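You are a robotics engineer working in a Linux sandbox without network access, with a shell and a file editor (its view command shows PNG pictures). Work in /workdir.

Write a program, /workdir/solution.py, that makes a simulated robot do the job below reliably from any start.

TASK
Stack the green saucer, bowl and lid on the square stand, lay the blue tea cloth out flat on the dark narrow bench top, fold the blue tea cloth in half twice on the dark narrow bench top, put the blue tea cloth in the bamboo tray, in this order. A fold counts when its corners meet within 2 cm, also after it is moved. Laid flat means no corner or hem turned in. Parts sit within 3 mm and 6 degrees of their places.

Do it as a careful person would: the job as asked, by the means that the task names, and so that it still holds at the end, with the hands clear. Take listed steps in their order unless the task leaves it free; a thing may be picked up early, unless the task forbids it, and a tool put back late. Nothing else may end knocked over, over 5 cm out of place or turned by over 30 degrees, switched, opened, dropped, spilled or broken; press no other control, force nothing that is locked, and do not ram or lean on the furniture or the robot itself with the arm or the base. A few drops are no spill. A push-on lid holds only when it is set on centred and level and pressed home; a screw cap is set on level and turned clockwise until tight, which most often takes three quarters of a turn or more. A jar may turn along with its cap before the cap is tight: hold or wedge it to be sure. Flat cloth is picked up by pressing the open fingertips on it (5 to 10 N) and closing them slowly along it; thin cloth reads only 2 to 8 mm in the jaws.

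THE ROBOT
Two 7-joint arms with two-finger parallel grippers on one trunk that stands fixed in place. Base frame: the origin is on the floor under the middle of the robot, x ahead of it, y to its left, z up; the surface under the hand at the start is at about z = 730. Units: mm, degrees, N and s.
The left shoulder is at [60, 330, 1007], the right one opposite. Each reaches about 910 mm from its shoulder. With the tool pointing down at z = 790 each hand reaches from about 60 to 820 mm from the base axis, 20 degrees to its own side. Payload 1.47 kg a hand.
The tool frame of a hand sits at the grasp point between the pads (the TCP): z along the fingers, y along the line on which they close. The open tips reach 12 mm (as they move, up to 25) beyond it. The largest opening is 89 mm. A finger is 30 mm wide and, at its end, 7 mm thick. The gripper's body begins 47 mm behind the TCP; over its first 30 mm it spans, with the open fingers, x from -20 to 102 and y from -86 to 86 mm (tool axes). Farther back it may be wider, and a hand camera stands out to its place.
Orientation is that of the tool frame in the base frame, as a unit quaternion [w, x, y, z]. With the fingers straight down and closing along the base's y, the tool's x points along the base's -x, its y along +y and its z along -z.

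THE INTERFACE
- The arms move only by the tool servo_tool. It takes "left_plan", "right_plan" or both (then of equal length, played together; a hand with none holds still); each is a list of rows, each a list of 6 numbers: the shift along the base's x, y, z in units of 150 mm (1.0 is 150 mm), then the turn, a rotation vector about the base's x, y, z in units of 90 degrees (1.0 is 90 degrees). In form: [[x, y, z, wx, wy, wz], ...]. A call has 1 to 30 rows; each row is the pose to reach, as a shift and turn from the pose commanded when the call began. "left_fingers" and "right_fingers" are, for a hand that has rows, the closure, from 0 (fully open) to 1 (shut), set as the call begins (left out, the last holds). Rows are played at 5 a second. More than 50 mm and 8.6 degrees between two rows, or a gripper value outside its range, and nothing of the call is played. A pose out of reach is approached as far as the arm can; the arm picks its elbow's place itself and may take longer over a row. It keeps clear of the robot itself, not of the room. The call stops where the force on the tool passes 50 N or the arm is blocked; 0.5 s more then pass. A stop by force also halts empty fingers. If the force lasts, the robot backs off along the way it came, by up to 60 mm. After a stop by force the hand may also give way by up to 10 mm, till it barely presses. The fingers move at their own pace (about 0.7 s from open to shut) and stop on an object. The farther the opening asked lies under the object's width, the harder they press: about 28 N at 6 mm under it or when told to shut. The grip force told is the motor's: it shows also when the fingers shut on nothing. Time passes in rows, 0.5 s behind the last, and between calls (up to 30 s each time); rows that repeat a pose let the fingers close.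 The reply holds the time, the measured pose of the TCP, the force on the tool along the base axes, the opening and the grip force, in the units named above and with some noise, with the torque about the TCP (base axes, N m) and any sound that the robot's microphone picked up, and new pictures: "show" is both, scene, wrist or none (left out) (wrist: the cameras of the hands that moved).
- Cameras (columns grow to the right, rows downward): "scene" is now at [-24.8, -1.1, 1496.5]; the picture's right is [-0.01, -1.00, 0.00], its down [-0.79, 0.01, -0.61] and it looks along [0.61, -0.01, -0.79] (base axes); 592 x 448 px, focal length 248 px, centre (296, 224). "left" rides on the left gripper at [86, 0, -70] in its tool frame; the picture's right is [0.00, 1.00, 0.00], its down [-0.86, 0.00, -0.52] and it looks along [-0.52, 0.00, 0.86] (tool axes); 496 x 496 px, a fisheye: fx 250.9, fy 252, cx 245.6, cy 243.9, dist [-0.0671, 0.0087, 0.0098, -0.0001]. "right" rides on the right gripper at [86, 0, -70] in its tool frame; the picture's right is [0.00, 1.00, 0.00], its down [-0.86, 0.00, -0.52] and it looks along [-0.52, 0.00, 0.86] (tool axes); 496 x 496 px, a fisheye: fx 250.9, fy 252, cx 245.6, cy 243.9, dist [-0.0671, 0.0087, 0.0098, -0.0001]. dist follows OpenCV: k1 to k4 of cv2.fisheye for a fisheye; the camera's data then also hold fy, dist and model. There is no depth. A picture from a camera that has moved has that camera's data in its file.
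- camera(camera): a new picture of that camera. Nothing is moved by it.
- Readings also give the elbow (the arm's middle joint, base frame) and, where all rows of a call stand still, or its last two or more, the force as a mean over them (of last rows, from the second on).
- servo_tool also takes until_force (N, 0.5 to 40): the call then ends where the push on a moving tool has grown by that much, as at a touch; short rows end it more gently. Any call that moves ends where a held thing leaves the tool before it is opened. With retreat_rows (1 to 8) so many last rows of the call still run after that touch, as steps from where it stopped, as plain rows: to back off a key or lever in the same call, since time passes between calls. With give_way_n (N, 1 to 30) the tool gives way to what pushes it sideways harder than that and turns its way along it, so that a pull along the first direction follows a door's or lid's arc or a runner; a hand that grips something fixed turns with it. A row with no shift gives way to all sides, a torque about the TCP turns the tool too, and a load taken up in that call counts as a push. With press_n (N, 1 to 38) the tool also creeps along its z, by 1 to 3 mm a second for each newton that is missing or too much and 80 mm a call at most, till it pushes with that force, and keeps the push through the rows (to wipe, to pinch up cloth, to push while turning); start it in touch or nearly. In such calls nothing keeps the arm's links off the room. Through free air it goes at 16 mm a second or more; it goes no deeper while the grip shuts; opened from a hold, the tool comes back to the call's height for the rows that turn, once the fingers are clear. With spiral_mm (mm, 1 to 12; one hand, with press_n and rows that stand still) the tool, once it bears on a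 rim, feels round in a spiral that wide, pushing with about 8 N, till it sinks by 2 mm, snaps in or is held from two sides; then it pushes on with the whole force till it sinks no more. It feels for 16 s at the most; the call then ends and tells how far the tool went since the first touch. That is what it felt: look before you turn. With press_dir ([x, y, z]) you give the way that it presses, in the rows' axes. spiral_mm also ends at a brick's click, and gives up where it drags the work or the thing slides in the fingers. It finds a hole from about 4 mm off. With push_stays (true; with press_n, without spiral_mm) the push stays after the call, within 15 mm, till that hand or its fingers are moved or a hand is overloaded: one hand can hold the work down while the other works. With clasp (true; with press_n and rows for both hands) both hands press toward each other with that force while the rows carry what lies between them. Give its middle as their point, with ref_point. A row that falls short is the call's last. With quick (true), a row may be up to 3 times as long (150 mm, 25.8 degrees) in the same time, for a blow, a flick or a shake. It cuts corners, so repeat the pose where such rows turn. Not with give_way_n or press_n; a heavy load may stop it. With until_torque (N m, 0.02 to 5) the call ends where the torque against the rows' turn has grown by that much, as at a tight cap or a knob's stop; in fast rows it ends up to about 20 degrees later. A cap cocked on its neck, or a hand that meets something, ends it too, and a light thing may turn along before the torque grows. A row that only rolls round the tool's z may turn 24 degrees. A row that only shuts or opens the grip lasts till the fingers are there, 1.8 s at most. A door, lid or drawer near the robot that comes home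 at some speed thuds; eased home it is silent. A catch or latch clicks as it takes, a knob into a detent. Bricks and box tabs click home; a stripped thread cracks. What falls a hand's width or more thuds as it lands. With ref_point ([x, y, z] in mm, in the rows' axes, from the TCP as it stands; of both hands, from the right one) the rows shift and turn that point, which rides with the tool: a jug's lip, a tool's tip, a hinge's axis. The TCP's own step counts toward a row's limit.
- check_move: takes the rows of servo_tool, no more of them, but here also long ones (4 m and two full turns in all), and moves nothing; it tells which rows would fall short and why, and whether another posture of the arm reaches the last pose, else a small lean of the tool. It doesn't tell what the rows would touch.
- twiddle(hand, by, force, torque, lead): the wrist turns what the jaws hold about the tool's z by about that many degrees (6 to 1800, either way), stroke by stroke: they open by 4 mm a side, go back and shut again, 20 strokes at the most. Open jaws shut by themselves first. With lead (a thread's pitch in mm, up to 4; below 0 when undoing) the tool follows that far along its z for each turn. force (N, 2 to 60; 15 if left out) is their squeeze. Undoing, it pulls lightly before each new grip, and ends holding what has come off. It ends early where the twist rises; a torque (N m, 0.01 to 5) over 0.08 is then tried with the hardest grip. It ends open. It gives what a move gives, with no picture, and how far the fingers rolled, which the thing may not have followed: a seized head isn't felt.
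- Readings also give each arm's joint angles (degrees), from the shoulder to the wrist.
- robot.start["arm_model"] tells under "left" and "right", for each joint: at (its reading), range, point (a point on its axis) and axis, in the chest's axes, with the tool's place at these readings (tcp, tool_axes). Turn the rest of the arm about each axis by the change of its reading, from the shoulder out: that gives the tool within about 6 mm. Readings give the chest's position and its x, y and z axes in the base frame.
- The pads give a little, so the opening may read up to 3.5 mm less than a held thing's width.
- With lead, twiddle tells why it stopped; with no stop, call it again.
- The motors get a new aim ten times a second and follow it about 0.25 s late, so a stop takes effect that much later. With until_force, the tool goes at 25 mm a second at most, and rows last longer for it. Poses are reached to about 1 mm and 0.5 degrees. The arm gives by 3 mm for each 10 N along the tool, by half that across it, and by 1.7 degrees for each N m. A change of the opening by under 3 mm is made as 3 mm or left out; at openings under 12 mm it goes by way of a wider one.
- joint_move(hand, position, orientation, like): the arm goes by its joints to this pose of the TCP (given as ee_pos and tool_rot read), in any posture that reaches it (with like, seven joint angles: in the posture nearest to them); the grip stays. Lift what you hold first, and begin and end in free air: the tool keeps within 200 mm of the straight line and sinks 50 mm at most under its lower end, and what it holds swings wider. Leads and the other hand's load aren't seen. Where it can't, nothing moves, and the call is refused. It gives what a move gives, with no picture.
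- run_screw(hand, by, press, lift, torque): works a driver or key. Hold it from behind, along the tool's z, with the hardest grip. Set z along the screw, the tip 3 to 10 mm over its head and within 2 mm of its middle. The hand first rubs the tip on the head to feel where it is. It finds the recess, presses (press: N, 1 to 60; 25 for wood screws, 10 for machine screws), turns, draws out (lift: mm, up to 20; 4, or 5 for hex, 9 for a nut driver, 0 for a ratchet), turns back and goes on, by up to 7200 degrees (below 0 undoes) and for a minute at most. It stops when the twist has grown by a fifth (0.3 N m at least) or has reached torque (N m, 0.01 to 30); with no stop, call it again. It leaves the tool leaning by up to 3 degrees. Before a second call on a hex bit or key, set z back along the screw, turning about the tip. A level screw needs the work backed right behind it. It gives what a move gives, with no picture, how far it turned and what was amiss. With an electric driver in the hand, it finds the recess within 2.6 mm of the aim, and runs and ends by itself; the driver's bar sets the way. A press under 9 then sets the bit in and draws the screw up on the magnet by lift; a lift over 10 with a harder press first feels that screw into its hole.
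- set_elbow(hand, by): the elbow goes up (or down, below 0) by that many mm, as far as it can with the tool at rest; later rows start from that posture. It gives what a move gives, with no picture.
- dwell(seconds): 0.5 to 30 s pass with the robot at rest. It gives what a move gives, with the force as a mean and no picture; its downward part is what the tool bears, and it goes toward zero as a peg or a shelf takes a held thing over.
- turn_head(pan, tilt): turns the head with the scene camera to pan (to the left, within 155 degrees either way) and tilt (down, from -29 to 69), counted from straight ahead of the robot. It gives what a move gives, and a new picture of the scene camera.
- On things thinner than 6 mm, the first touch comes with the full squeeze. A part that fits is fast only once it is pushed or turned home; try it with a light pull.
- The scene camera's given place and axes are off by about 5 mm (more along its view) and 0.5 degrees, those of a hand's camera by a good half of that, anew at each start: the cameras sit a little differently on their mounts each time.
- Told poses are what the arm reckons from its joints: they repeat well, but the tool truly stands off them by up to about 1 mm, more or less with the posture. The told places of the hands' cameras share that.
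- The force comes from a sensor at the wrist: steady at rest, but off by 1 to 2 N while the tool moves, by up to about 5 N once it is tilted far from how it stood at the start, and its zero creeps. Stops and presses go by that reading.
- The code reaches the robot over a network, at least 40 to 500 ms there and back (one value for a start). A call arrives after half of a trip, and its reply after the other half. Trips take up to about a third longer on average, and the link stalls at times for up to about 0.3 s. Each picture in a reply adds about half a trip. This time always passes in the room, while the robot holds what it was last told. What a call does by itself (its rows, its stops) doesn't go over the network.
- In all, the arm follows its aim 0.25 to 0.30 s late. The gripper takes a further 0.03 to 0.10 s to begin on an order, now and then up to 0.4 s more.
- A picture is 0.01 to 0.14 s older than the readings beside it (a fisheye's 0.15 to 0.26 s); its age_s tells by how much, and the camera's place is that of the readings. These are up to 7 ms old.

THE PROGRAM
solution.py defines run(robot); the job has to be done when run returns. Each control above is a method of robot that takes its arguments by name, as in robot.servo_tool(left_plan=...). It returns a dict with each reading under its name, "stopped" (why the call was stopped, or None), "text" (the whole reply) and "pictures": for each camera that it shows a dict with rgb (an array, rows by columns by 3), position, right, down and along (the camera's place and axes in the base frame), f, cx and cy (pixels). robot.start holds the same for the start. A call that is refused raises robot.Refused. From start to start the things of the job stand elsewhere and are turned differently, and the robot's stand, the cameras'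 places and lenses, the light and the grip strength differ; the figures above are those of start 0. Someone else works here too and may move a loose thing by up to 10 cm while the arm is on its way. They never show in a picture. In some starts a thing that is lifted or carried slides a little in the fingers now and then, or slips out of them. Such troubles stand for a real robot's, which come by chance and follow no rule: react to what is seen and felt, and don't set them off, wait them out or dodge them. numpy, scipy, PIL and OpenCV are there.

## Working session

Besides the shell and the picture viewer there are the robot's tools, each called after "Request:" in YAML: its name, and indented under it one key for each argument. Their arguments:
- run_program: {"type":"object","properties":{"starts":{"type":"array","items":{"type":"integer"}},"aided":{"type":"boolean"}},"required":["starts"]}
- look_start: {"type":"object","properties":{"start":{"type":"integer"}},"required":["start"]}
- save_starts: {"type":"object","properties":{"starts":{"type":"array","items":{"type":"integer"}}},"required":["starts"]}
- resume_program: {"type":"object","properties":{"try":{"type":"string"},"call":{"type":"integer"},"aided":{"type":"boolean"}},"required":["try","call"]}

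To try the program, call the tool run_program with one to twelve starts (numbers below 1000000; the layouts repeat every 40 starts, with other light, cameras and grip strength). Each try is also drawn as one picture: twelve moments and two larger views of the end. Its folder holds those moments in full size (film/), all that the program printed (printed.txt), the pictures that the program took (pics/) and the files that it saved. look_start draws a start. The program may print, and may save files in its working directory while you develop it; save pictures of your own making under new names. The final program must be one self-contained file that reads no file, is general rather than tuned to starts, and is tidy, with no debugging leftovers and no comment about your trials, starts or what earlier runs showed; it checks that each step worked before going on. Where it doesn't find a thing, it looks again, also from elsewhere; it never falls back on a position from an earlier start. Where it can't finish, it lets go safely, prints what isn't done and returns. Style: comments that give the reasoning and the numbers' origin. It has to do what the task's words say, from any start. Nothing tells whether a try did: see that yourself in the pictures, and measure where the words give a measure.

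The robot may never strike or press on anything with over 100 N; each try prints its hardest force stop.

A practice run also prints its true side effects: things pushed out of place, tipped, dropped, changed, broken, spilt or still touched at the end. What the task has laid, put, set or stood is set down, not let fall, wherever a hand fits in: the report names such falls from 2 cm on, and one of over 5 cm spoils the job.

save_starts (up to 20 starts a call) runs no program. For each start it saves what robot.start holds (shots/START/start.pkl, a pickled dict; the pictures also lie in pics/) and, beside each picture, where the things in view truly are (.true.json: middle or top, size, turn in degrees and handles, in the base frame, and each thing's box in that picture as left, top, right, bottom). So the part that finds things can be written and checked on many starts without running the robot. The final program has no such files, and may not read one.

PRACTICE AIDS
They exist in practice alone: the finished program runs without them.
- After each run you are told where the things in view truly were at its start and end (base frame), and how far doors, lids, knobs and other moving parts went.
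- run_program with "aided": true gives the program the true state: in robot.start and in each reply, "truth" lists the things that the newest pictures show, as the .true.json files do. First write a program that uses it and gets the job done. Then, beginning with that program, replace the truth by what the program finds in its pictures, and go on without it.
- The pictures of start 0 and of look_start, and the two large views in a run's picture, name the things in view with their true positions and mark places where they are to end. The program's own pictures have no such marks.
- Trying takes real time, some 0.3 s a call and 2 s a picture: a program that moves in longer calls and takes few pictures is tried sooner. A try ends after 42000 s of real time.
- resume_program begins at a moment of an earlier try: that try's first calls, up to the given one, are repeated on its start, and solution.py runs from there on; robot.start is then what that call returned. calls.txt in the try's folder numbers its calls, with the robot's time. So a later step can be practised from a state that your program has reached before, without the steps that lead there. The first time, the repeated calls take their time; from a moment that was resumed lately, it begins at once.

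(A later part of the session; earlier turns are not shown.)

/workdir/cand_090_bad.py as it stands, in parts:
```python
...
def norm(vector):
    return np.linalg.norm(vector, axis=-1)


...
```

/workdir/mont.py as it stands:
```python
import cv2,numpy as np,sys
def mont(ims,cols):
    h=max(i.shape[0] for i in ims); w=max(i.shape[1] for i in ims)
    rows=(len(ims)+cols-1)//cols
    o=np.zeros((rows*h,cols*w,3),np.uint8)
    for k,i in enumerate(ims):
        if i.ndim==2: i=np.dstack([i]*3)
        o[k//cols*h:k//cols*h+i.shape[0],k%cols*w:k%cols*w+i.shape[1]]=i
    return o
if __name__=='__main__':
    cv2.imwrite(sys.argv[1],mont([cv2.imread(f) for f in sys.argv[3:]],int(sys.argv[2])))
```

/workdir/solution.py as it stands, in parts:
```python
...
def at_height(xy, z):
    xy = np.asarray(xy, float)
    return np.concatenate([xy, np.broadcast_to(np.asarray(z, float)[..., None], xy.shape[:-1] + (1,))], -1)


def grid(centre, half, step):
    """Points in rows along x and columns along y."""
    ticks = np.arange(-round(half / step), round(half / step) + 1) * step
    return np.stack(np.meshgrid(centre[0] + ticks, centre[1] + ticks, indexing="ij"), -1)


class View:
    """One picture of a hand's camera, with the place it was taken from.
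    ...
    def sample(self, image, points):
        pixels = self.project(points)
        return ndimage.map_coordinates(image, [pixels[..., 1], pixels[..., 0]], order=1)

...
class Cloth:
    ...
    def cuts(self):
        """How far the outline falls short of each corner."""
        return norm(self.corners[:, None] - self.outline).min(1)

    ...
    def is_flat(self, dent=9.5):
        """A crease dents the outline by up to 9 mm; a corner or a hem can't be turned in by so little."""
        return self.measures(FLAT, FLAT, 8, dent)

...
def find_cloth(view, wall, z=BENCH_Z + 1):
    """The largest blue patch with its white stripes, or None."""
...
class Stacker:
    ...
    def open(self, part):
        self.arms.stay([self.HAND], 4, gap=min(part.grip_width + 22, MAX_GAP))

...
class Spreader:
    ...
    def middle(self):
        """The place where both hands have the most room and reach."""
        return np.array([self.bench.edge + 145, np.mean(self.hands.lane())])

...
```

```bash
cd /workdir && cat > m91.py <<'E'
import numpy as np
from itertools import combinations
D={7003:([500,214],[[500,214],[499,214],[500,214]],[[463,-188,738],[465,-189,737],[464,-188,736],[458,-186,741]],[400,-255]),
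7007:([561,273],[[561,273],[561,272],[561,272]],[[563,-193,740],[568,-195,738],[567,-199,736],[564,-195,736]],[500,-255]),
7008:([477,239],[[477,238],[476,239],[477,239]],[[565,-195,736],[557,-187,738],[564,-193,739],[569,-194,736]],[500,-255]),
7009:([678,211],[[679,211],[678,211],[678,212]],[[671,-196,736],[665,-197,736],[660,-191,739],[666,-194,738]],[600,-255]),
7013:([632,311],[[632,311],[632,311],[631,312]],[[660,-90,740],[665,-98,736],[670,-100,736],[660,-97,736]],[600,-155]),
7014:([450,235],[[450,235],[450,236],[449,236]],[[466,-186,738],[464,-189,737],[464,-187,736],[457,-182,739]],[400,-255]),
7025:([643,291],[[643,291],[643,291],[643,292]],[[610,-142,748],[612,-146,747],[618,-145,736],[616,-144,736]],[550,-205]),
7026:([527,237],[[526,238],[527,238],[527,237]],[[578,-194,736],[568,-193,736],[571,-188,738],[575,-191,737]],[500,-255]),
7029:([636,236],[[637,235],[636,235],[636,236]],[[667,-196,736],[669,-193,737],[665,-189,737],[659,-183,740]],[600,-255]),
7032:([549,199],[[550,199],[549,199],[549,199]],[[720,-93,737],[713,-95,736],[706,-85,738],[709,-86,737]],[650,-155]),
7033:([584,232],[[584,233],[584,234],[583,234]],[[669,-199,738],[668,-198,737],[666,-199,736],[662,-190,738]],[600,-255]),
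7035:([363,162],[[362,161],[363,162],[363,162]],[[523,-144,736],[517,-145,736],[513,-139,738],[514,-141,737]],[450,-205])}
for s,(st,ps,cs,tr) in D.items():
    cs=np.array(cs,float)
    print(s,'stack',np.round(np.linalg.norm(np.array(ps)-st,axis=1),1),'corners 3D %.1f'%max(np.linalg.norm(a-b) for a,b in combinations(cs,2)),'in tray by %.0f'%(90-np.abs(cs[:,:2]-tr).max()))
E
python m91.py; ls runs/091_start7029 runs/091_start7029/film
```

```text
7003 stack [0. 1. 0.] corners 3D 8.6 in tray by 21
7007 stack [0. 1. 1.] corners 3D 8.2 in tray by 22
7008 stack [1. 1. 0.] corners 3D 14.0 in tray by 21
7009 stack [1. 0. 1.] corners 3D 12.4 in tray by 19
7013 stack [0.  0.  1.4] corners 3D 14.7 in tray by 20
7014 stack [0.  1.  1.4] corners 3D 10.1 in tray by 17
7025 stack [0. 0. 1.] corners 3D 14.7 in tray by 22
7026 stack [1.4 1.  0. ] corners 3D 10.0 in tray by 12
7029 stack [1.4 1.  0. ] corners 3D 15.8 in tray by 18
7032 stack [1. 0. 0.] corners 3D 16.2 in tray by 20
7033 stack [1.  2.  2.2] corners 3D 11.4 in tray by 21
7035 stack [1.4 0.  0. ] corners 3D 11.4 in tray by 17
runs/091_start7029:
calls.txt
film
film.png
pics
printed.txt
solution.py

runs/091_start7029/film:
00_0s.png
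01_49s.png
02_98s.png
03_162s.png
04_267s.png
05_412s.png
06_641s.png
07_789s.png
08_982s.png
09_1214s.png
10_1498s.png
11_1759s.png
```

View /workdir/runs/091_start7029/film.png

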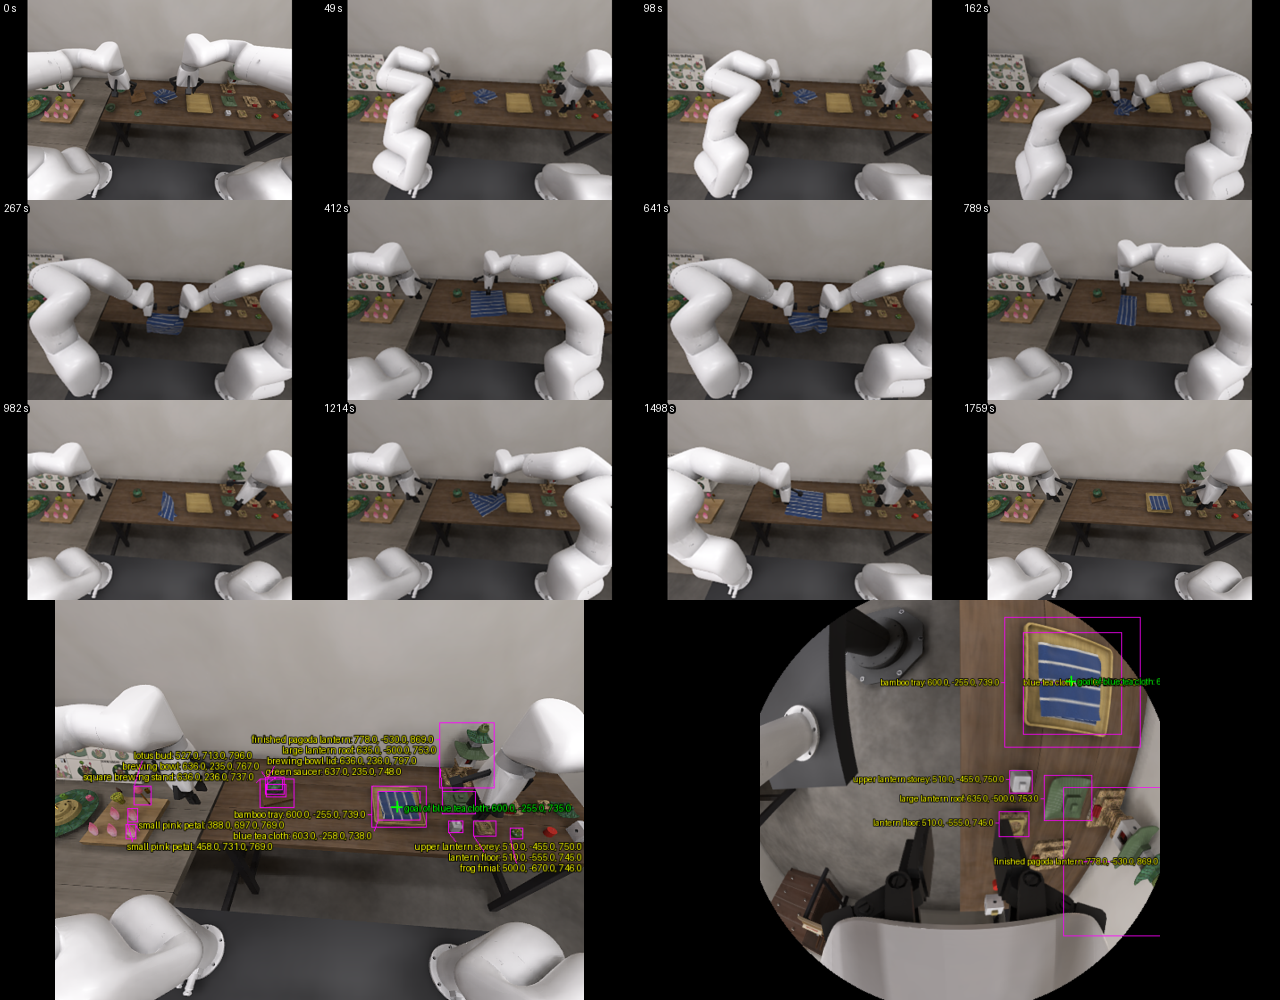

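```bash
cd /workdir && cat ur.py | head -60; echo ----; cat uw.py; echo ----; cat an.py; echo ---; head -30 runs/091_start7003/calls.txt | cut -c1-220; ls runs/091_start7003/pics | head -20
```

```text
# ur.py run_dir wall [from to]: replay the cloth's measurement on an unaided run's high pictures; ur.py run wall -v cols size nums...
import sys,cv2,glob,json,numpy as np
from mont import mont
src=''.join(open(f).read() for f in sorted(glob.glob('src/[a-e]_*.py')))
exec('\n'.join(l for l in src.split('\n') if not l.endswith('# DEV')))
d,wall=sys.argv[1],float(sys.argv[2])
F={int(f.split('/')[-1].split('_')[0]):f for f in glob.glob('runs/%s/pics/*.png'%d) if 'scene' not in f}
def view(k):
    p=json.load(open(F[k][:-3]+'json')); p['rgb']=cv2.imread(F[k])[...,::-1]
    return p
if __name__=='__main__':
  if sys.argv[3]=='-v':
    cols,size=map(int,sys.argv[4:6]); ims=[]
    for k in map(int,sys.argv[6:]):
        v=View(view(k)); c=find_cloth(v,wall,732); half=np.ptp(c.outline,axis=0).max()/2+25
        G=grid(c.middle,half,2*half/size)[::-1,::-1]
        im=np.dstack([v.sample(v.rgb[...,i],at_height(G,c.z)) for i in (2,1,0)]).clip(0,255).astype(np.uint8)[:size,:size].copy()
        for p in c.outline[::3]:
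            q=(c.middle+half-p)*size/(2*half); cv2.circle(im,(int(q[1]),int(q[0])),0,(0,0,255),1)
        cv2.putText(im,'%d'%k,(4,14),0,.45,(0,255,255),1); ims.append(im)
    cv2.imwrite('v/a.png',mont(ims,cols))
  else:
    for k in sorted(F):
        if not int(sys.argv[3])<=k<=int(sys.argv[4]) or (len(sys.argv)>5 and sys.argv[5] not in F[k]): continue
        p=view(k)
        if p['position'][2]<1000: continue
        c=find_cloth(View(p),wall,733 if 'right' in F[k] else 731)
        if c: print(k,F[k].split('_')[-1][0],c.middle.round(),'d %.0f %.0f w %.0f %.0f dd %.0f dent %.1f yaw %.0f'%(*c.depths,*c.widths,np.ptp(c.diagonals),c.dent,c.yaw),'F'*bool(c.is_flat())+'H'*bool(c.is_halved())+'P'*bool(c.is_packet())+'Q'*bool(c.is_quartered()),'X'*bool(c.is_packet() and c.stripes_cross()))
----
# uw.py cols size run:wall:k ...
import sys,cv2,glob,json,numpy as np
from mont import mont
src=''.join(open(f).read() for f in sorted(glob.glob('src/[a-e]_*.py')))
exec('\n'.join(l for l in src.split('\n') if not l.endswith('# DEV')))
def view(d,k):
    f=[f for f in glob.glob('runs/%s/pics/*.png'%d) if 'scene' not in f and int(f.split('/')[-1].split('_')[0])==k][0]
    p=json.load(open(f[:-3]+'json')); p['rgb']=cv2.imread(f)[...,::-1]
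    return p
if __name__=='__main__':
    cols,size=map(int,sys.argv[1:3]); ims=[]
    for a in sys.argv[3:]:
        d,wall,ks=a.split(':'); d=d.replace('_','_start')
        for k in map(int,ks.split(',')):
            v=View(view(d,k)); c=find_cloth(v,float(wall),734); half=np.ptp(c.outline,axis=0).max()/2+15
            G=grid(c.middle,half,2*half/size)[::-1,::-1]
            im=np.dstack([v.sample(v.rgb[...,i],at_height(G,c.z)) for i in (2,1,0)]).clip(0,255).astype(np.uint8)[:size,:size].copy()
            cv2.putText(im,'%s %d'%(d[-4:],k),(4,14),0,.45,(0,255,255),1); ims.append(im)
    cv2.imwrite('v/a.png',mont(ims,cols))
----
import glob,json,numpy as np,sys
from scipy.spatial import cKDTree
def pics(d):
    out=[]
    for f in glob.glob('runs/%s/pics/*.json'%d):
        if 'scene' in f or 'true' in f: continue
        p=json.load(open(f)); out.append((int(f.split('/')[-1].split('_')[0]),f.split('_')[-1][0],np.array(p['position']),np.array(p['along']),np.array(p['right'])))
    return sorted(out,key=lambda r:r[0])
def feat(r): return [r[1]=='l',r[2][2]/8,r[3][2]*40,r[4][2]*40]
ref=[feat(r) for d in glob.glob('runs/08[789]_*') for r in pics(d[5:])]
T=cKDTree(np.array(ref,float))
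d=sys.argv[1]; P=pics(d)
calls=[l.split() for l in open('runs/%s/calls.txt'%d)]
cam=[c for c in calls if c[3]=='camera']; P=[r for r in P if r[0]>0]
print(len(P),len(cam))
for r,c in zip(P[-len(cam):],cam):
    if T.query(feat(r))[0]>0.7: print(r[0],'call',c[0],c[1],r[1],r[2].round(),r[3].round(2),r[4].round(2))
---
1 2.0 s servo_tool
2 4.8 s joint_move
3 7.4 s joint_move
4 7.8 s camera
5 10.0 s servo_tool
6 10.5 s camera
7 12.8 s servo_tool
8 13.2 s camera
9 18.5 s servo_tool
10 20.9 s servo_tool
11 21.4 s camera
12 22.2 s camera
13 25.0 s servo_tool
14 26.2 s joint_move
15 28.2 s servo_tool
16 28.7 s camera
17 31.9 s servo_tool
18 32.3 s camera
19 37.7 s servo_tool
20 40.1 s servo_tool
21 40.6 s camera
22 45.9 s servo_tool
23 48.3 s servo_tool
24 48.7 s camera
25 53.1 s servo_tool
26 53.5 s camera
27 57.4 s servo_tool
28 57.9 s camera
29 60.2 s servo_tool
30 60.6 s camera
000_left.json
000_left.png
000_right.json
000_right.png
000_scene.json
000_scene.png
005_left.json
005_left.png
007_right.json
007_right.png
010_right.json
010_right.png
014_right.json
014_right.png
015_right.json
015_right.png
020_left.json
020_left.png
023_left.json
023_left.png
```

```bash
cd /workdir && cat runs/090_start6038/printed.txt | cut -c1-250; wc -l runs/090_start6038/calls.txt; grep -n -i -E "stop|force|block" runs/090_start6038/calls.txt | grep -v -E "until_force" | cut -c1-200 | head -20
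```

```text
Spreading the cloth: the fingers caught nothing; looking again.
The folds are not neat; laying the cloth flat again.
Spreading the cloth: the fingers caught nothing; looking again.
The folds are not neat; laying the cloth flat again.
Spreading the cloth: the fingers caught nothing; looking again.
Spreading the cloth: the fingers caught nothing; looking again.
The folds are not neat; laying the cloth flat again.
Folding the cloth: the arms would meet; looking again.
The folds are not neat; laying the cloth flat again.
Folding the cloth: the arms would meet; looking again.
The folds are not neat; laying the cloth flat again.
Folding the cloth: the arms would meet; looking again.
Folding the cloth: the arms would meet; looking again.
The folds are not neat; laying the cloth flat again.
Stopping: the cloth's folds did not come out neat.
Not done: put the cloth in the tray.
2368 runs/090_start6038/calls.txt
```

```bash
cd /workdir && cat > fl.py <<'E'
import sys,cv2,glob,json,numpy as np
from mont import mont
exec(open('solution.py').read())
W={7003:400,7007:500,7008:500,7009:600,7013:600,7014:400,7025:550,7026:500,7029:600,7032:650,7033:600,7035:450}
def load(f):
    p=json.load(open(f[:-3]+'json')); p['rgb']=cv2.imread(f)[...,::-1]; return p
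def flatview(v,c,size,label):
    half=np.ptp(c.outline,axis=0).max()/2+15
    G=grid(c.middle,half,2*half/size)[::-1,::-1]
    im=np.dstack([v.sample(v.rgb[...,i],at_height(G,c.z)) for i in (2,1,0)]).clip(0,255).astype(np.uint8)[:size,:size].copy()
    cv2.putText(im,label,(4,14),0,.45,(0,255,255),1); return im
A,B=[],[]
for s,x in W.items():
    F=sorted((int(f.split('/')[-1].split('_')[0]),f) for f in glob.glob('runs/091_start%d/pics/*.png'%s) if 'scene' not in f)
    got_q=False
    for k,f in F[::-1]:
        p=load(f)
        if p['position'][2]<1000: continue
        v=View(p); c=find_cloth(v,x+247,731)
        if c is None: continue
        if not got_q and 'right' in f and c.middle[1]<-100:
            c=find_cloth(v,x+247,736); B.append(flatview(v,c,320,'%d %d'%(s,k))); got_q=True; continue
        if got_q and c.whole and c.is_flat():
            print(s,k,c.depths.round(),c.widths.round(),'dent %.1f'%c.dent,c.cuts().round()); A.append(flatview(v,c,320,'%d %d'%(s,k))); break
cv2.imwrite('v/flat91.png',mont(A,4)); cv2.imwrite('v/end91.png',mont(B,4))
E
python fl.py
```

```text
7003 191 [274. 278.] [274. 274.] dent 3.4 [3. 3. 1. 3.]
7007 216 [272. 274.] [270. 274.] dent 6.9 [5. 5. 2. 7.]
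7008 348 [281. 284.] [283. 284.] dent 6.0 [5. 6. 2. 2.]
7009 224 [271. 274.] [276. 275.] dent 4.2 [3. 4. 4. 1.]
7013 543 [277. 274.] [275. 270.] dent 7.8 [4. 8. 1. 8.]
7014 189 [280. 276.] [279. 277.] dent 4.5 [1. 3. 1. 5.]
7025 211 [273. 279.] [279. 280.] dent 4.3 [4. 2. 2. 2.]
7026 194 [271. 278.] [276. 274.] dent 6.0 [3. 6. 6. 2.]
7032 254 [279. 282.] [281. 282.] dent 5.0 [3. 5. 2. 3.]
7033 182 [278. 279.] [276. 277.] dent 4.8 [4. 5. 3. 5.]
7035 213 [275. 275.] [278. 279.] dent 3.4 [3. 2. 3. 1.]
```

View /workdir/v/flat91.png

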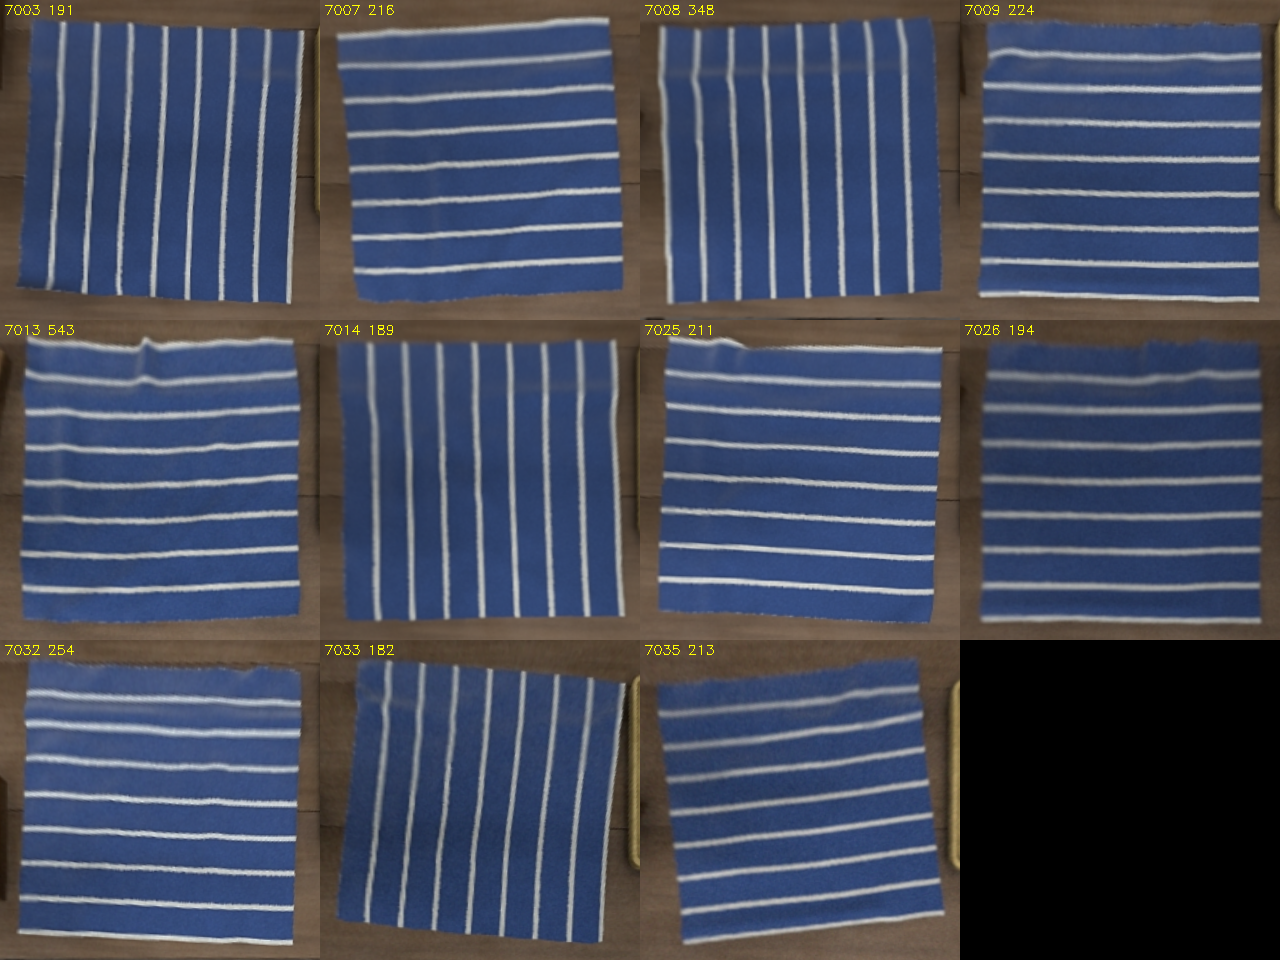

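View /workdir/v/end91.png

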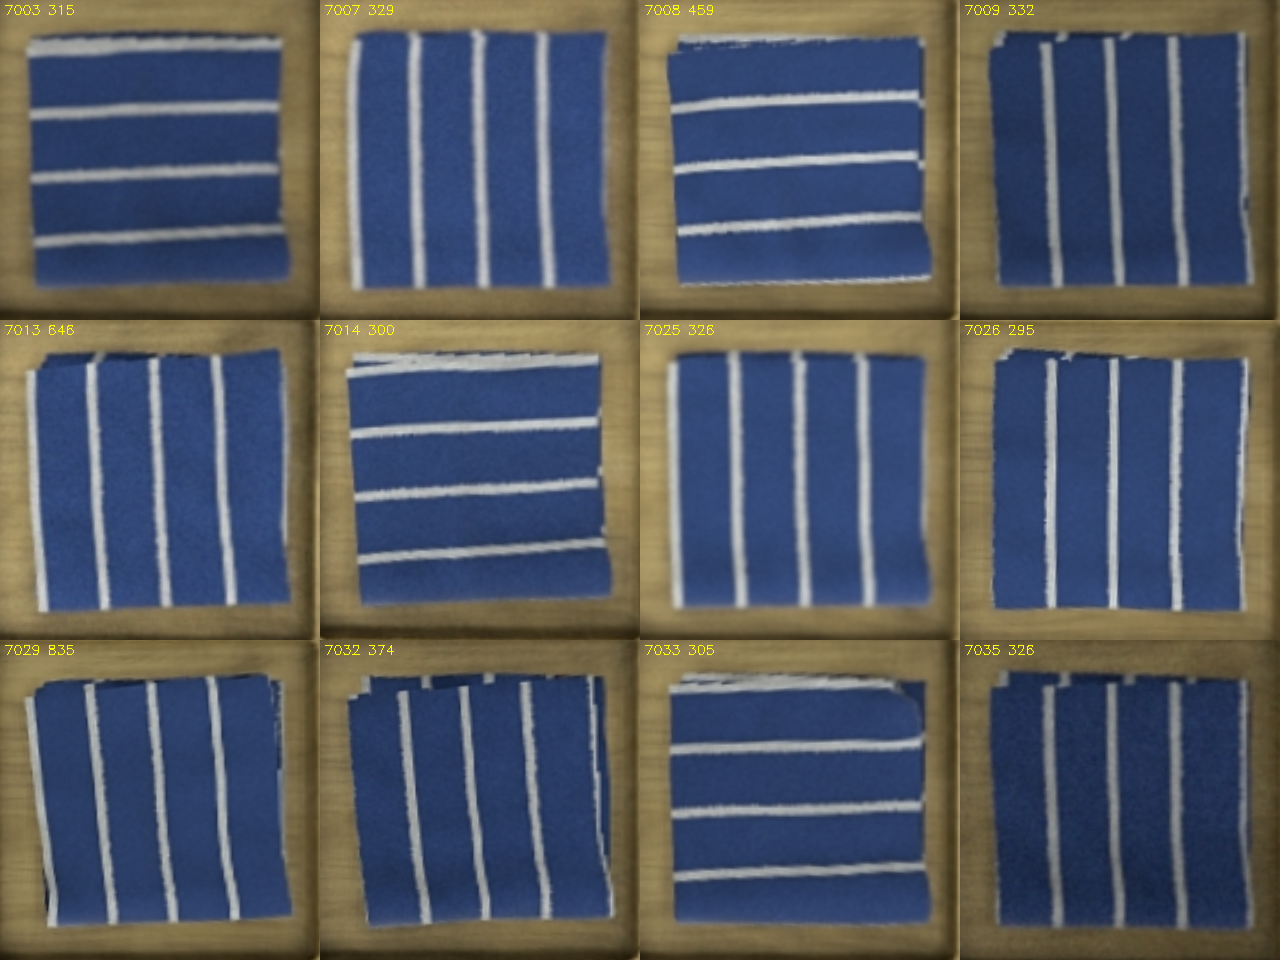

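```bash
cd /workdir && python ur.py 091_start7029 847 0 2000 | cut -c1-120
```

```text
0 r [615.  10.] d 106 175 w 58 199 dd 127 dent 16.7 yaw -40  
20 l [691.  89.] d 78 76 w 41 101 dd 49 dent 11.2 yaw 17  
101 l [652.  14.] d 185 138 w 229 95 dd 67 dent 38.0 yaw 21  
110 l [544.   5.] d 172 151 w 210 106 dd 22 dent 30.5 yaw 24  
123 l [537.  -1.] d 203 127 w 152 258 dd 37 dent 29.5 yaw 18  
150 l [566.  -2.] d 262 274 w 249 257 dd 11 dent 8.3 yaw -2  
178 l [569.  -7.] d 266 241 w 267 266 dd 6 dent 8.5 yaw 3  
193 l [595. -14.] d 258 256 w 265 271 dd 5 dent 9.8 yaw 7  
208 l [554.  -3.] d 269 244 w 273 265 dd 3 dent 6.2 yaw 2  
222 l [577. -11.] d 262 256 w 268 270 dd 1 dent 8.8 yaw 7  
235 l [593. -11.] d 264 256 w 267 272 dd 0 dent 8.2 yaw 8  
249 l [553.  -4.] d 269 243 w 274 262 dd 3 dent 7.4 yaw 2  
263 l [579. -10.] d 261 255 w 268 269 dd 2 dent 8.4 yaw 7  
290 l [574.   2.] d 270 266 w 268 246 dd 8 dent 8.4 yaw -3  
311 l [571. -13.] d 267 266 w 248 244 dd 9 dent 8.2 yaw -1  
324 l [553.   2.] d 235 196 w 267 236 dd 0 dent 12.7 yaw -36  
350 l [582. -16.] d 273 204 w 261 268 dd 48 dent 20.2 yaw 14  
376 l [566.   4.] d 269 269 w 269 278 dd 3 dent 7.9 yaw -2  
378 l [566.   3.] d 269 271 w 271 278 dd 3 dent 7.5 yaw -3  
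380 l [566.   4.] d 272 269 w 268 278 dd 3 dent 8.6 yaw -2  
397 r [516.  -2.] d 140 134 w 278 274 dd 1 dent 6.2 yaw 1 H 
408 r [532. -10.] d 264 256 w 140 136 dd 5 dent 5.6 yaw -3 H 
432 r [590. -14.] d 141 144 w 145 139 dd 1 dent 5.1 yaw -2 PQ 
435 r [594. -67.] d 143 135 w 43 44 dd 2 dent 5.3 yaw -1  
444 r [463.  -9.] d 115 125 w 142 141 dd 1 dent 3.0 yaw 2 P 
447 r [464. -63.] d 104 141 w 43 53 dd 7 dent 12.1 yaw 7  
475 r [ 601. -266.] d 143 136 w 145 152 dd 3 dent 15.1 yaw -0  
478 r [ 607. -269.] d 144 136 w 141 154 dd 8 dent 16.2 yaw 1  
481 r [ 601. -266.] d 144 136 w 145 152 dd 3 dent 15.6 yaw -0  
495 l [566. -14.] d 268 204 w 140 128 dd 127 dent 25.7 yaw 2  
522 l [610.  -6.] d 322 153 w 158 435 dd 321 dent 130.4 yaw 42  
535 l [553.  -8.] d 228 151 w 225 397 dd 252 dent 85.4 yaw 34  
560 l [593.  -6.] d 291 1183 w 267 1518 dd 976 dent 1180.2 yaw -101  
584 l [579.  -3.] d 293 558 w 322 165 dd 32 dent 191.4 yaw 65  
598 l [555.   6.] d 321 25 w 387 300 dd 129 dent 57.4 yaw 20  
622 l [589.  -9.] d 259 264 w 74 259 dd 83 dent 37.9 yaw -7  
635 l [590.   6.] d 144 268 w 259 296 dd 174 dent 53.1 yaw 42  
661 l [575.  -2.] d 207 287 w 274 270 dd 39 dent 11.4 yaw -2  
673 l [596.  14.] d 219 268 w 265 271 dd 1 dent 7.1 yaw -9  
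682 l [561.   3.] d 241 278 w 270 263 dd 13 dent 8.9 yaw -2  
694 l [587.   8.] d 267 265 w 265 272 dd 22 dent 6.4 yaw -5  
705 l [584.   8.] d 265 275 w 272 275 dd 3 dent 3.4 yaw -6  
716 l [586.   8.] d 268 273 w 273 275 dd 7 dent 3.7 yaw -6  
728 l [586.   8.] d 267 276 w 273 277 dd 0 dent 3.4 yaw -6  
730 l [586.   7.] d 267 276 w 274 276 dd 1 dent 3.8 yaw -6  
732 l [585.   7.] d 268 274 w 271 276 dd 0 dent 3.9 yaw -6  
748 r [513.   0.] d 138 139 w 280 276 dd 1 dent 8.0 yaw 1 H 
759 r [534. -17.] d 274 245 w 142 136 dd 18 dent 6.4 yaw -10 H 
767 r [534. -15.] d 267 259 w 139 136 dd 1 dent 5.7 yaw -2 H 
790 r [594. -16.] d 141 147 w 142 142 dd 3 dent 7.2 yaw -2 PQ 
793 r [598. -66.] d 145 138 w 46 48 dd 0 dent 4.4 yaw -1  
803 r [463.  -9.] d 119 123 w 144 143 dd 6 dent 6.0 yaw 3 P 
806 r [464. -64.] d 103 142 w 42 53 dd 5 dent 12.0 yaw 7  
832 r [ 599. -256.] d 142 141 w 139 150 dd 5 dent 9.4 yaw 3 PQ 
835 r [ 605. -261.] d 141 140 w 137 148 dd 6 dent 8.2 yaw 4 PQ 
```

```bash
cd /workdir && python uw.py 3 400 091_7029:847:728,730,732; python ur.py 091_start7013 847 0 560 left | cut -c1-110; echo; python ur.py 091_start7032 897 0 270 left | cut -c1-110
```

```text
5 l [727. 129.] d 140 352 w 89 183 dd 147 dent 162.7 yaw 19  
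21 l [735. 117.] d 164 166 w 98 97 dd 1 dent 19.1 yaw 5  
105 l [735.  85.] d 192 113 w 161 175 dd 54 dent 31.7 yaw -3  
115 l [560.  83.] d 181 208 w 107 210 dd 56 dent 22.4 yaw -23  
124 l [532. 107.] d 107 236 w 191 211 dd 50 dent 38.8 yaw -15  
136 l [543.  93.] d 157 234 w 185 259 dd 7 dent 26.6 yaw -10  
162 l [558.  72.] d 278 185 w 107 129 dd 92 dent 24.9 yaw 6  
171 l [531.  89.] d 113 125 w 189 278 dd 89 dent 28.8 yaw -21  
186 l [544.  95.] d 113 117 w 200 298 dd 72 dent 25.0 yaw -20  
212 l [659.  96.] d 112 84 w 202 288 dd 27 dent 21.2 yaw -11  
221 l [571.  90.] d 121 123 w 163 274 dd 73 dent 26.5 yaw -29  
232 l [583.  91.] d 120 101 w 195 286 dd 50 dent 22.3 yaw -12  
259 l [646.  91.] d 88 131 w 203 309 dd 101 dent 31.8 yaw -27  
268 l [560.  86.] d 1148 129 w 1149 114 dd 1169 dent 968.2 yaw -76  
279 l [573.  97.] d 103 121 w 190 303 dd 64 dent 23.5 yaw -16  
304 l [644.  84.] d 108 199 w 132 344 dd 142 dent 52.3 yaw -35  
312 l [565.  87.] d 120 155 w 118 284 dd 79 dent 24.7 yaw -24  
338 l [643.  94.] d 160 246 w 99 445 dd 117 dent 106.3 yaw -32  
347 l [566. 101.] d 137 166 w 104 310 dd 63 dent 24.1 yaw -15  
355 l [577.  98.] d 146 339 w 124 150 dd 5 dent 20.2 yaw 18  
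364 l [515. 107.] d 136 151 w 344 139 dd 11 dent 20.1 yaw -27  
390 l [586.  80.] d 183 173 w 339 74 dd 38 dent 19.5 yaw -52  
419 l [628.  99.] d 191 153 w 377 98 dd 69 dent 37.7 yaw -33  
427 l [549.  97.] d 401 166 w 341 156 dd 78 dent 128.3 yaw -58  
454 l [545. 112.] d 223 238 w 235 211 dd 51 dent 23.8 yaw -5  
464 l [557. 100.] d 213 280 w 237 218 dd 21 dent 19.0 yaw -2  
479 l [554. 109.] d 208 270 w 243 222 dd 24 dent 20.6 yaw 3  
492 l [549. 117.] d 212 269 w 245 220 dd 21 dent 19.6 yaw 3  
517 l [564. 108.] d 279 268 w 277 276 dd 4 dent 8.2 yaw -1  
525 l [548.  97.] d 268 268 w 270 268 dd 16 dent 9.3 yaw -0  
539 l [560.  99.] d 278 274 w 277 269 dd 12 dent 8.6 yaw -1  
541 l [559.  99.] d 280 275 w 278 271 dd 11 dent 9.0 yaw -0 F 
543 l [561.  98.] d 277 274 w 275 270 dd 12 dent 7.8 yaw -1 F 

5 l [753. 138.] d 792 471 w 60 1227 dd 322 dent 765.3 yaw -162  
21 l [762. 125.] d 198 155 w 88 126 dd 43 dent 19.5 yaw 15  
31 l [761. 138.] d 185 126 w 82 101 dd 59 dent 13.8 yaw 17  
34 l [762. 124.] d 197 157 w 88 129 dd 42 dent 19.2 yaw 15  
105 l [757. 144.] d 392 356 w 122 79 dd 194 dent 389.5 yaw -160  
107 l [761.  82.] d 216 108 w 185 176 dd 5 dent 28.5 yaw 22  
116 l [611.  84.] d 118 212 w 172 216 dd 22 dent 27.8 yaw -41  
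131 l [623. 100.] d 245 211 w 124 298 dd 36 dent 33.7 yaw -1  
159 l [599.  98.] d 249 208 w 197 174 dd 115 dent 51.5 yaw -18  
189 l [607.  98.] d 250 287 w 264 260 dd 23 dent 8.2 yaw -14  
198 l [601.  94.] d 210 232 w 261 235 dd 2 dent 22.4 yaw 44  
213 l [598. 107.] d 270 256 w 195 302 dd 11 dent 18.5 yaw -13  
238 l [608. 105.] d 276 280 w 279 278 dd 6 dent 4.5 yaw -3 F 
250 l [608. 104.] d 278 281 w 282 281 dd 1 dent 4.1 yaw -2 F 
252 l [607. 105.] d 279 280 w 283 282 dd 1 dent 3.8 yaw -2 F 
254 l [610. 104.] d 279 282 w 281 282 dd 0 dent 5.0 yaw -2 F 
```

View /workdir/v/a.png

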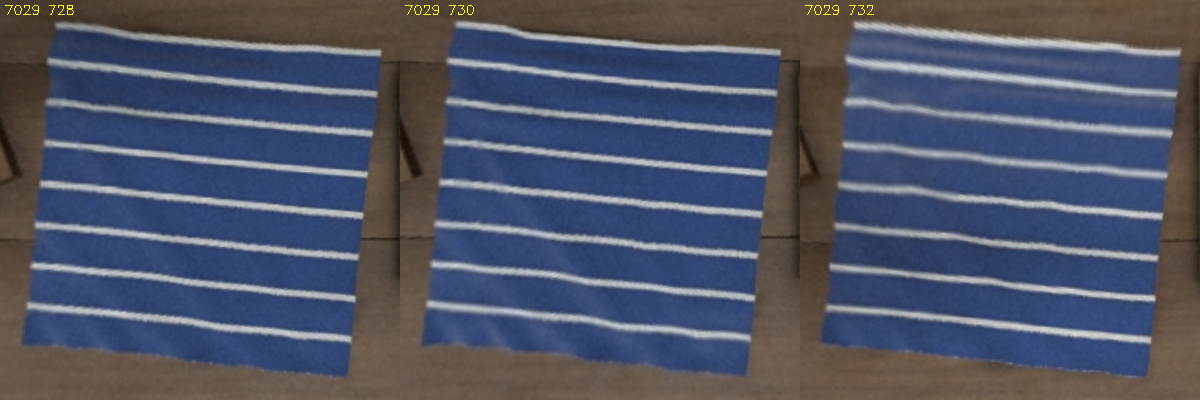

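View /workdir/runs/090_start6038/film.png

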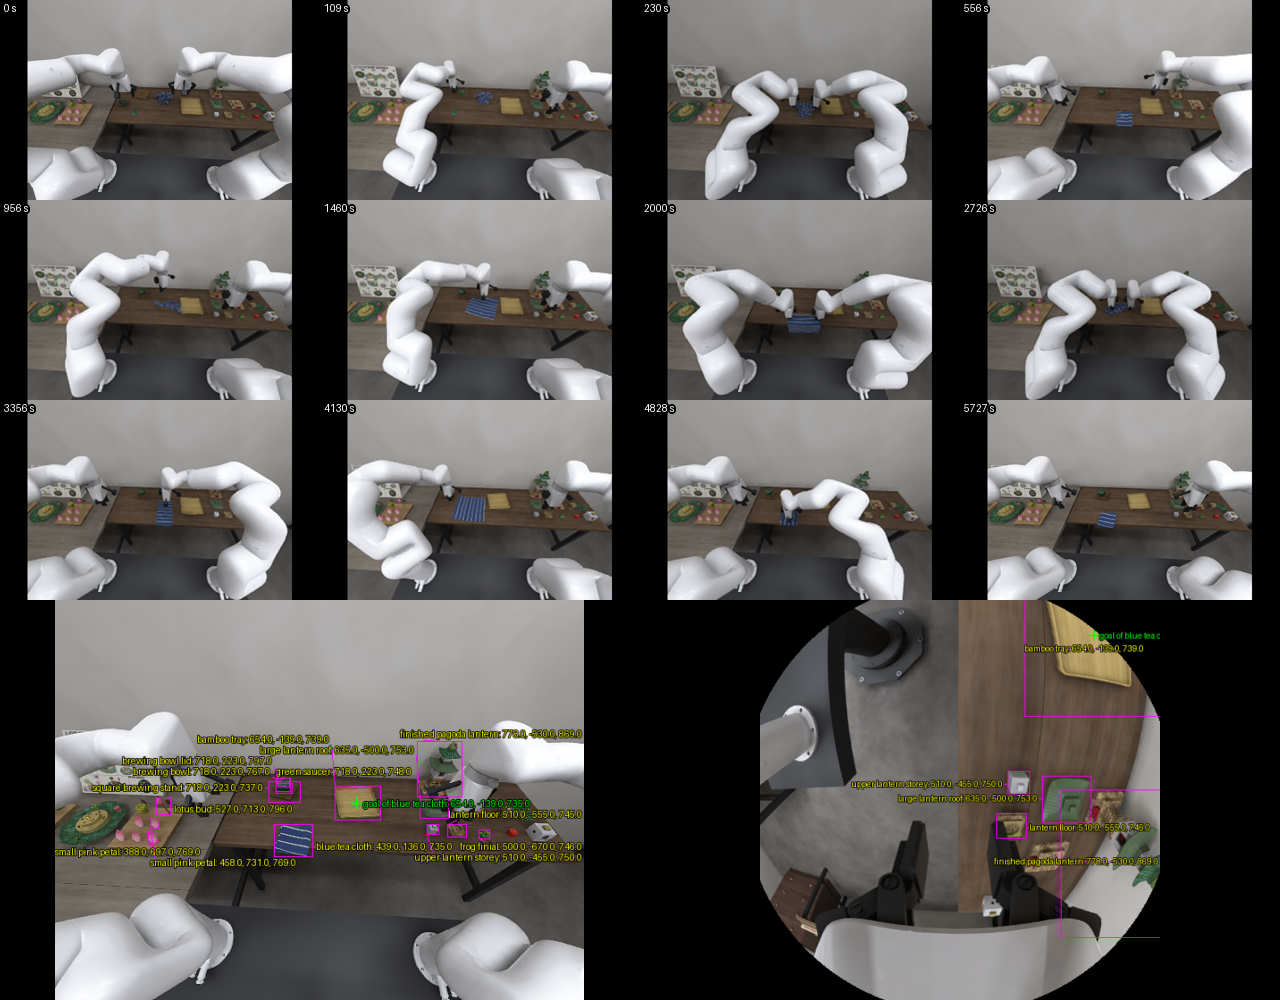

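```bash
cd /workdir && cp solution.py final_091.py && diff cand_090_bad.py solution.py; python - <<'E'
import numpy as np,glob,collections
def calls(d):
    L=[l.split() for l in open(d+'/calls.txt')]
    t=np.array([float(l[1]) for l in L]); return [(int(l[0]),float(l[1]),l[3],dt) for l,dt in zip(L,np.diff(t,prepend=0))]
C=calls('runs/090_start6038')
print(collections.Counter(c[2] for c in C))
print('joint moves:',[(c[0],round(c[3],1)) for c in C if c[2]=='joint_move' and c[3]>2.6])
print('long servo:',[(c[0],round(c[3],1)) for c in C if c[2]=='servo_tool' and c[3]>9])
E
```

```text
1105d1104
< BEHIND_TIP = 65.0       # so far in from a corner, the fingers come down clear of a tip that is bent up
1221,1226d1219
<     def stroke(self, hand, outward):
<         """From a touch BEHIND_TIP, skim outward over the tip and press on it: that lays down one that stands up."""
<         skimming = raised(self.arms.at[hand], 4)
<         self.move({hand: [skimming, skimming + [*((BEHIND_TIP - 13) * outward), 0, 0, 0, 0]]}, step=6)
<         self.press([hand], 5)
< 
1497c1490
<         corners, ways = self.press_diagonal(cloth, {corner: BEHIND_TIP, (corner + 2) % 4: 35})
---
>         corners, ways = self.press_diagonal(cloth, {corner: 65, (corner + 2) % 4: 35})
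1499c1492,1494
<         self.hands.stroke(hand, ways[hand])
---
>         skimming = raised(self.arms.at[hand], 4)
>         self.hands.move({hand: [skimming, skimming + [*(52 * ways[hand]), 0, 0, 0, 0]]}, step=6)
>         self.hands.press([hand], 5)
1647,1648c1642
<         for act in (self.bring_to_tray, self.pat_corners):
<             packet = self.persist(packet, 6, act, Cloth.is_packet, self.in_tray)
---
>         return self.persist(packet, 6, self.bring_to_tray, Cloth.is_packet, self.in_tray)
1811,1818d1804
< 
<     def pat_corners(self, packet):
<         """Stroke the four corners flat. The trailing turns the packet over, so a tip that was bent down now stands up."""
<         hand, far_left, outward = self.HAND, packet.corners[2], unit(packet.yaw + 45)
<         start = pose(far_left - BEHIND_TIP * outward, BENCH_Z + 9, LAYING_YAW[hand], lean_to_reach(hand, far_left))
<         self.hands.touch({hand: start}, 0, 4, packet)
<         self.hands.stroke(hand, outward)
<         self.hands.withdraw([hand])
Counter({'servo_tool': 1884, 'camera': 293, 'joint_move': 126, 'check_move': 65})
joint moves: [(3, np.float64(2.8)), (14, np.float64(4.1)), (539, np.float64(3.7)), (553, np.float64(3.9))]
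long servo: []
```

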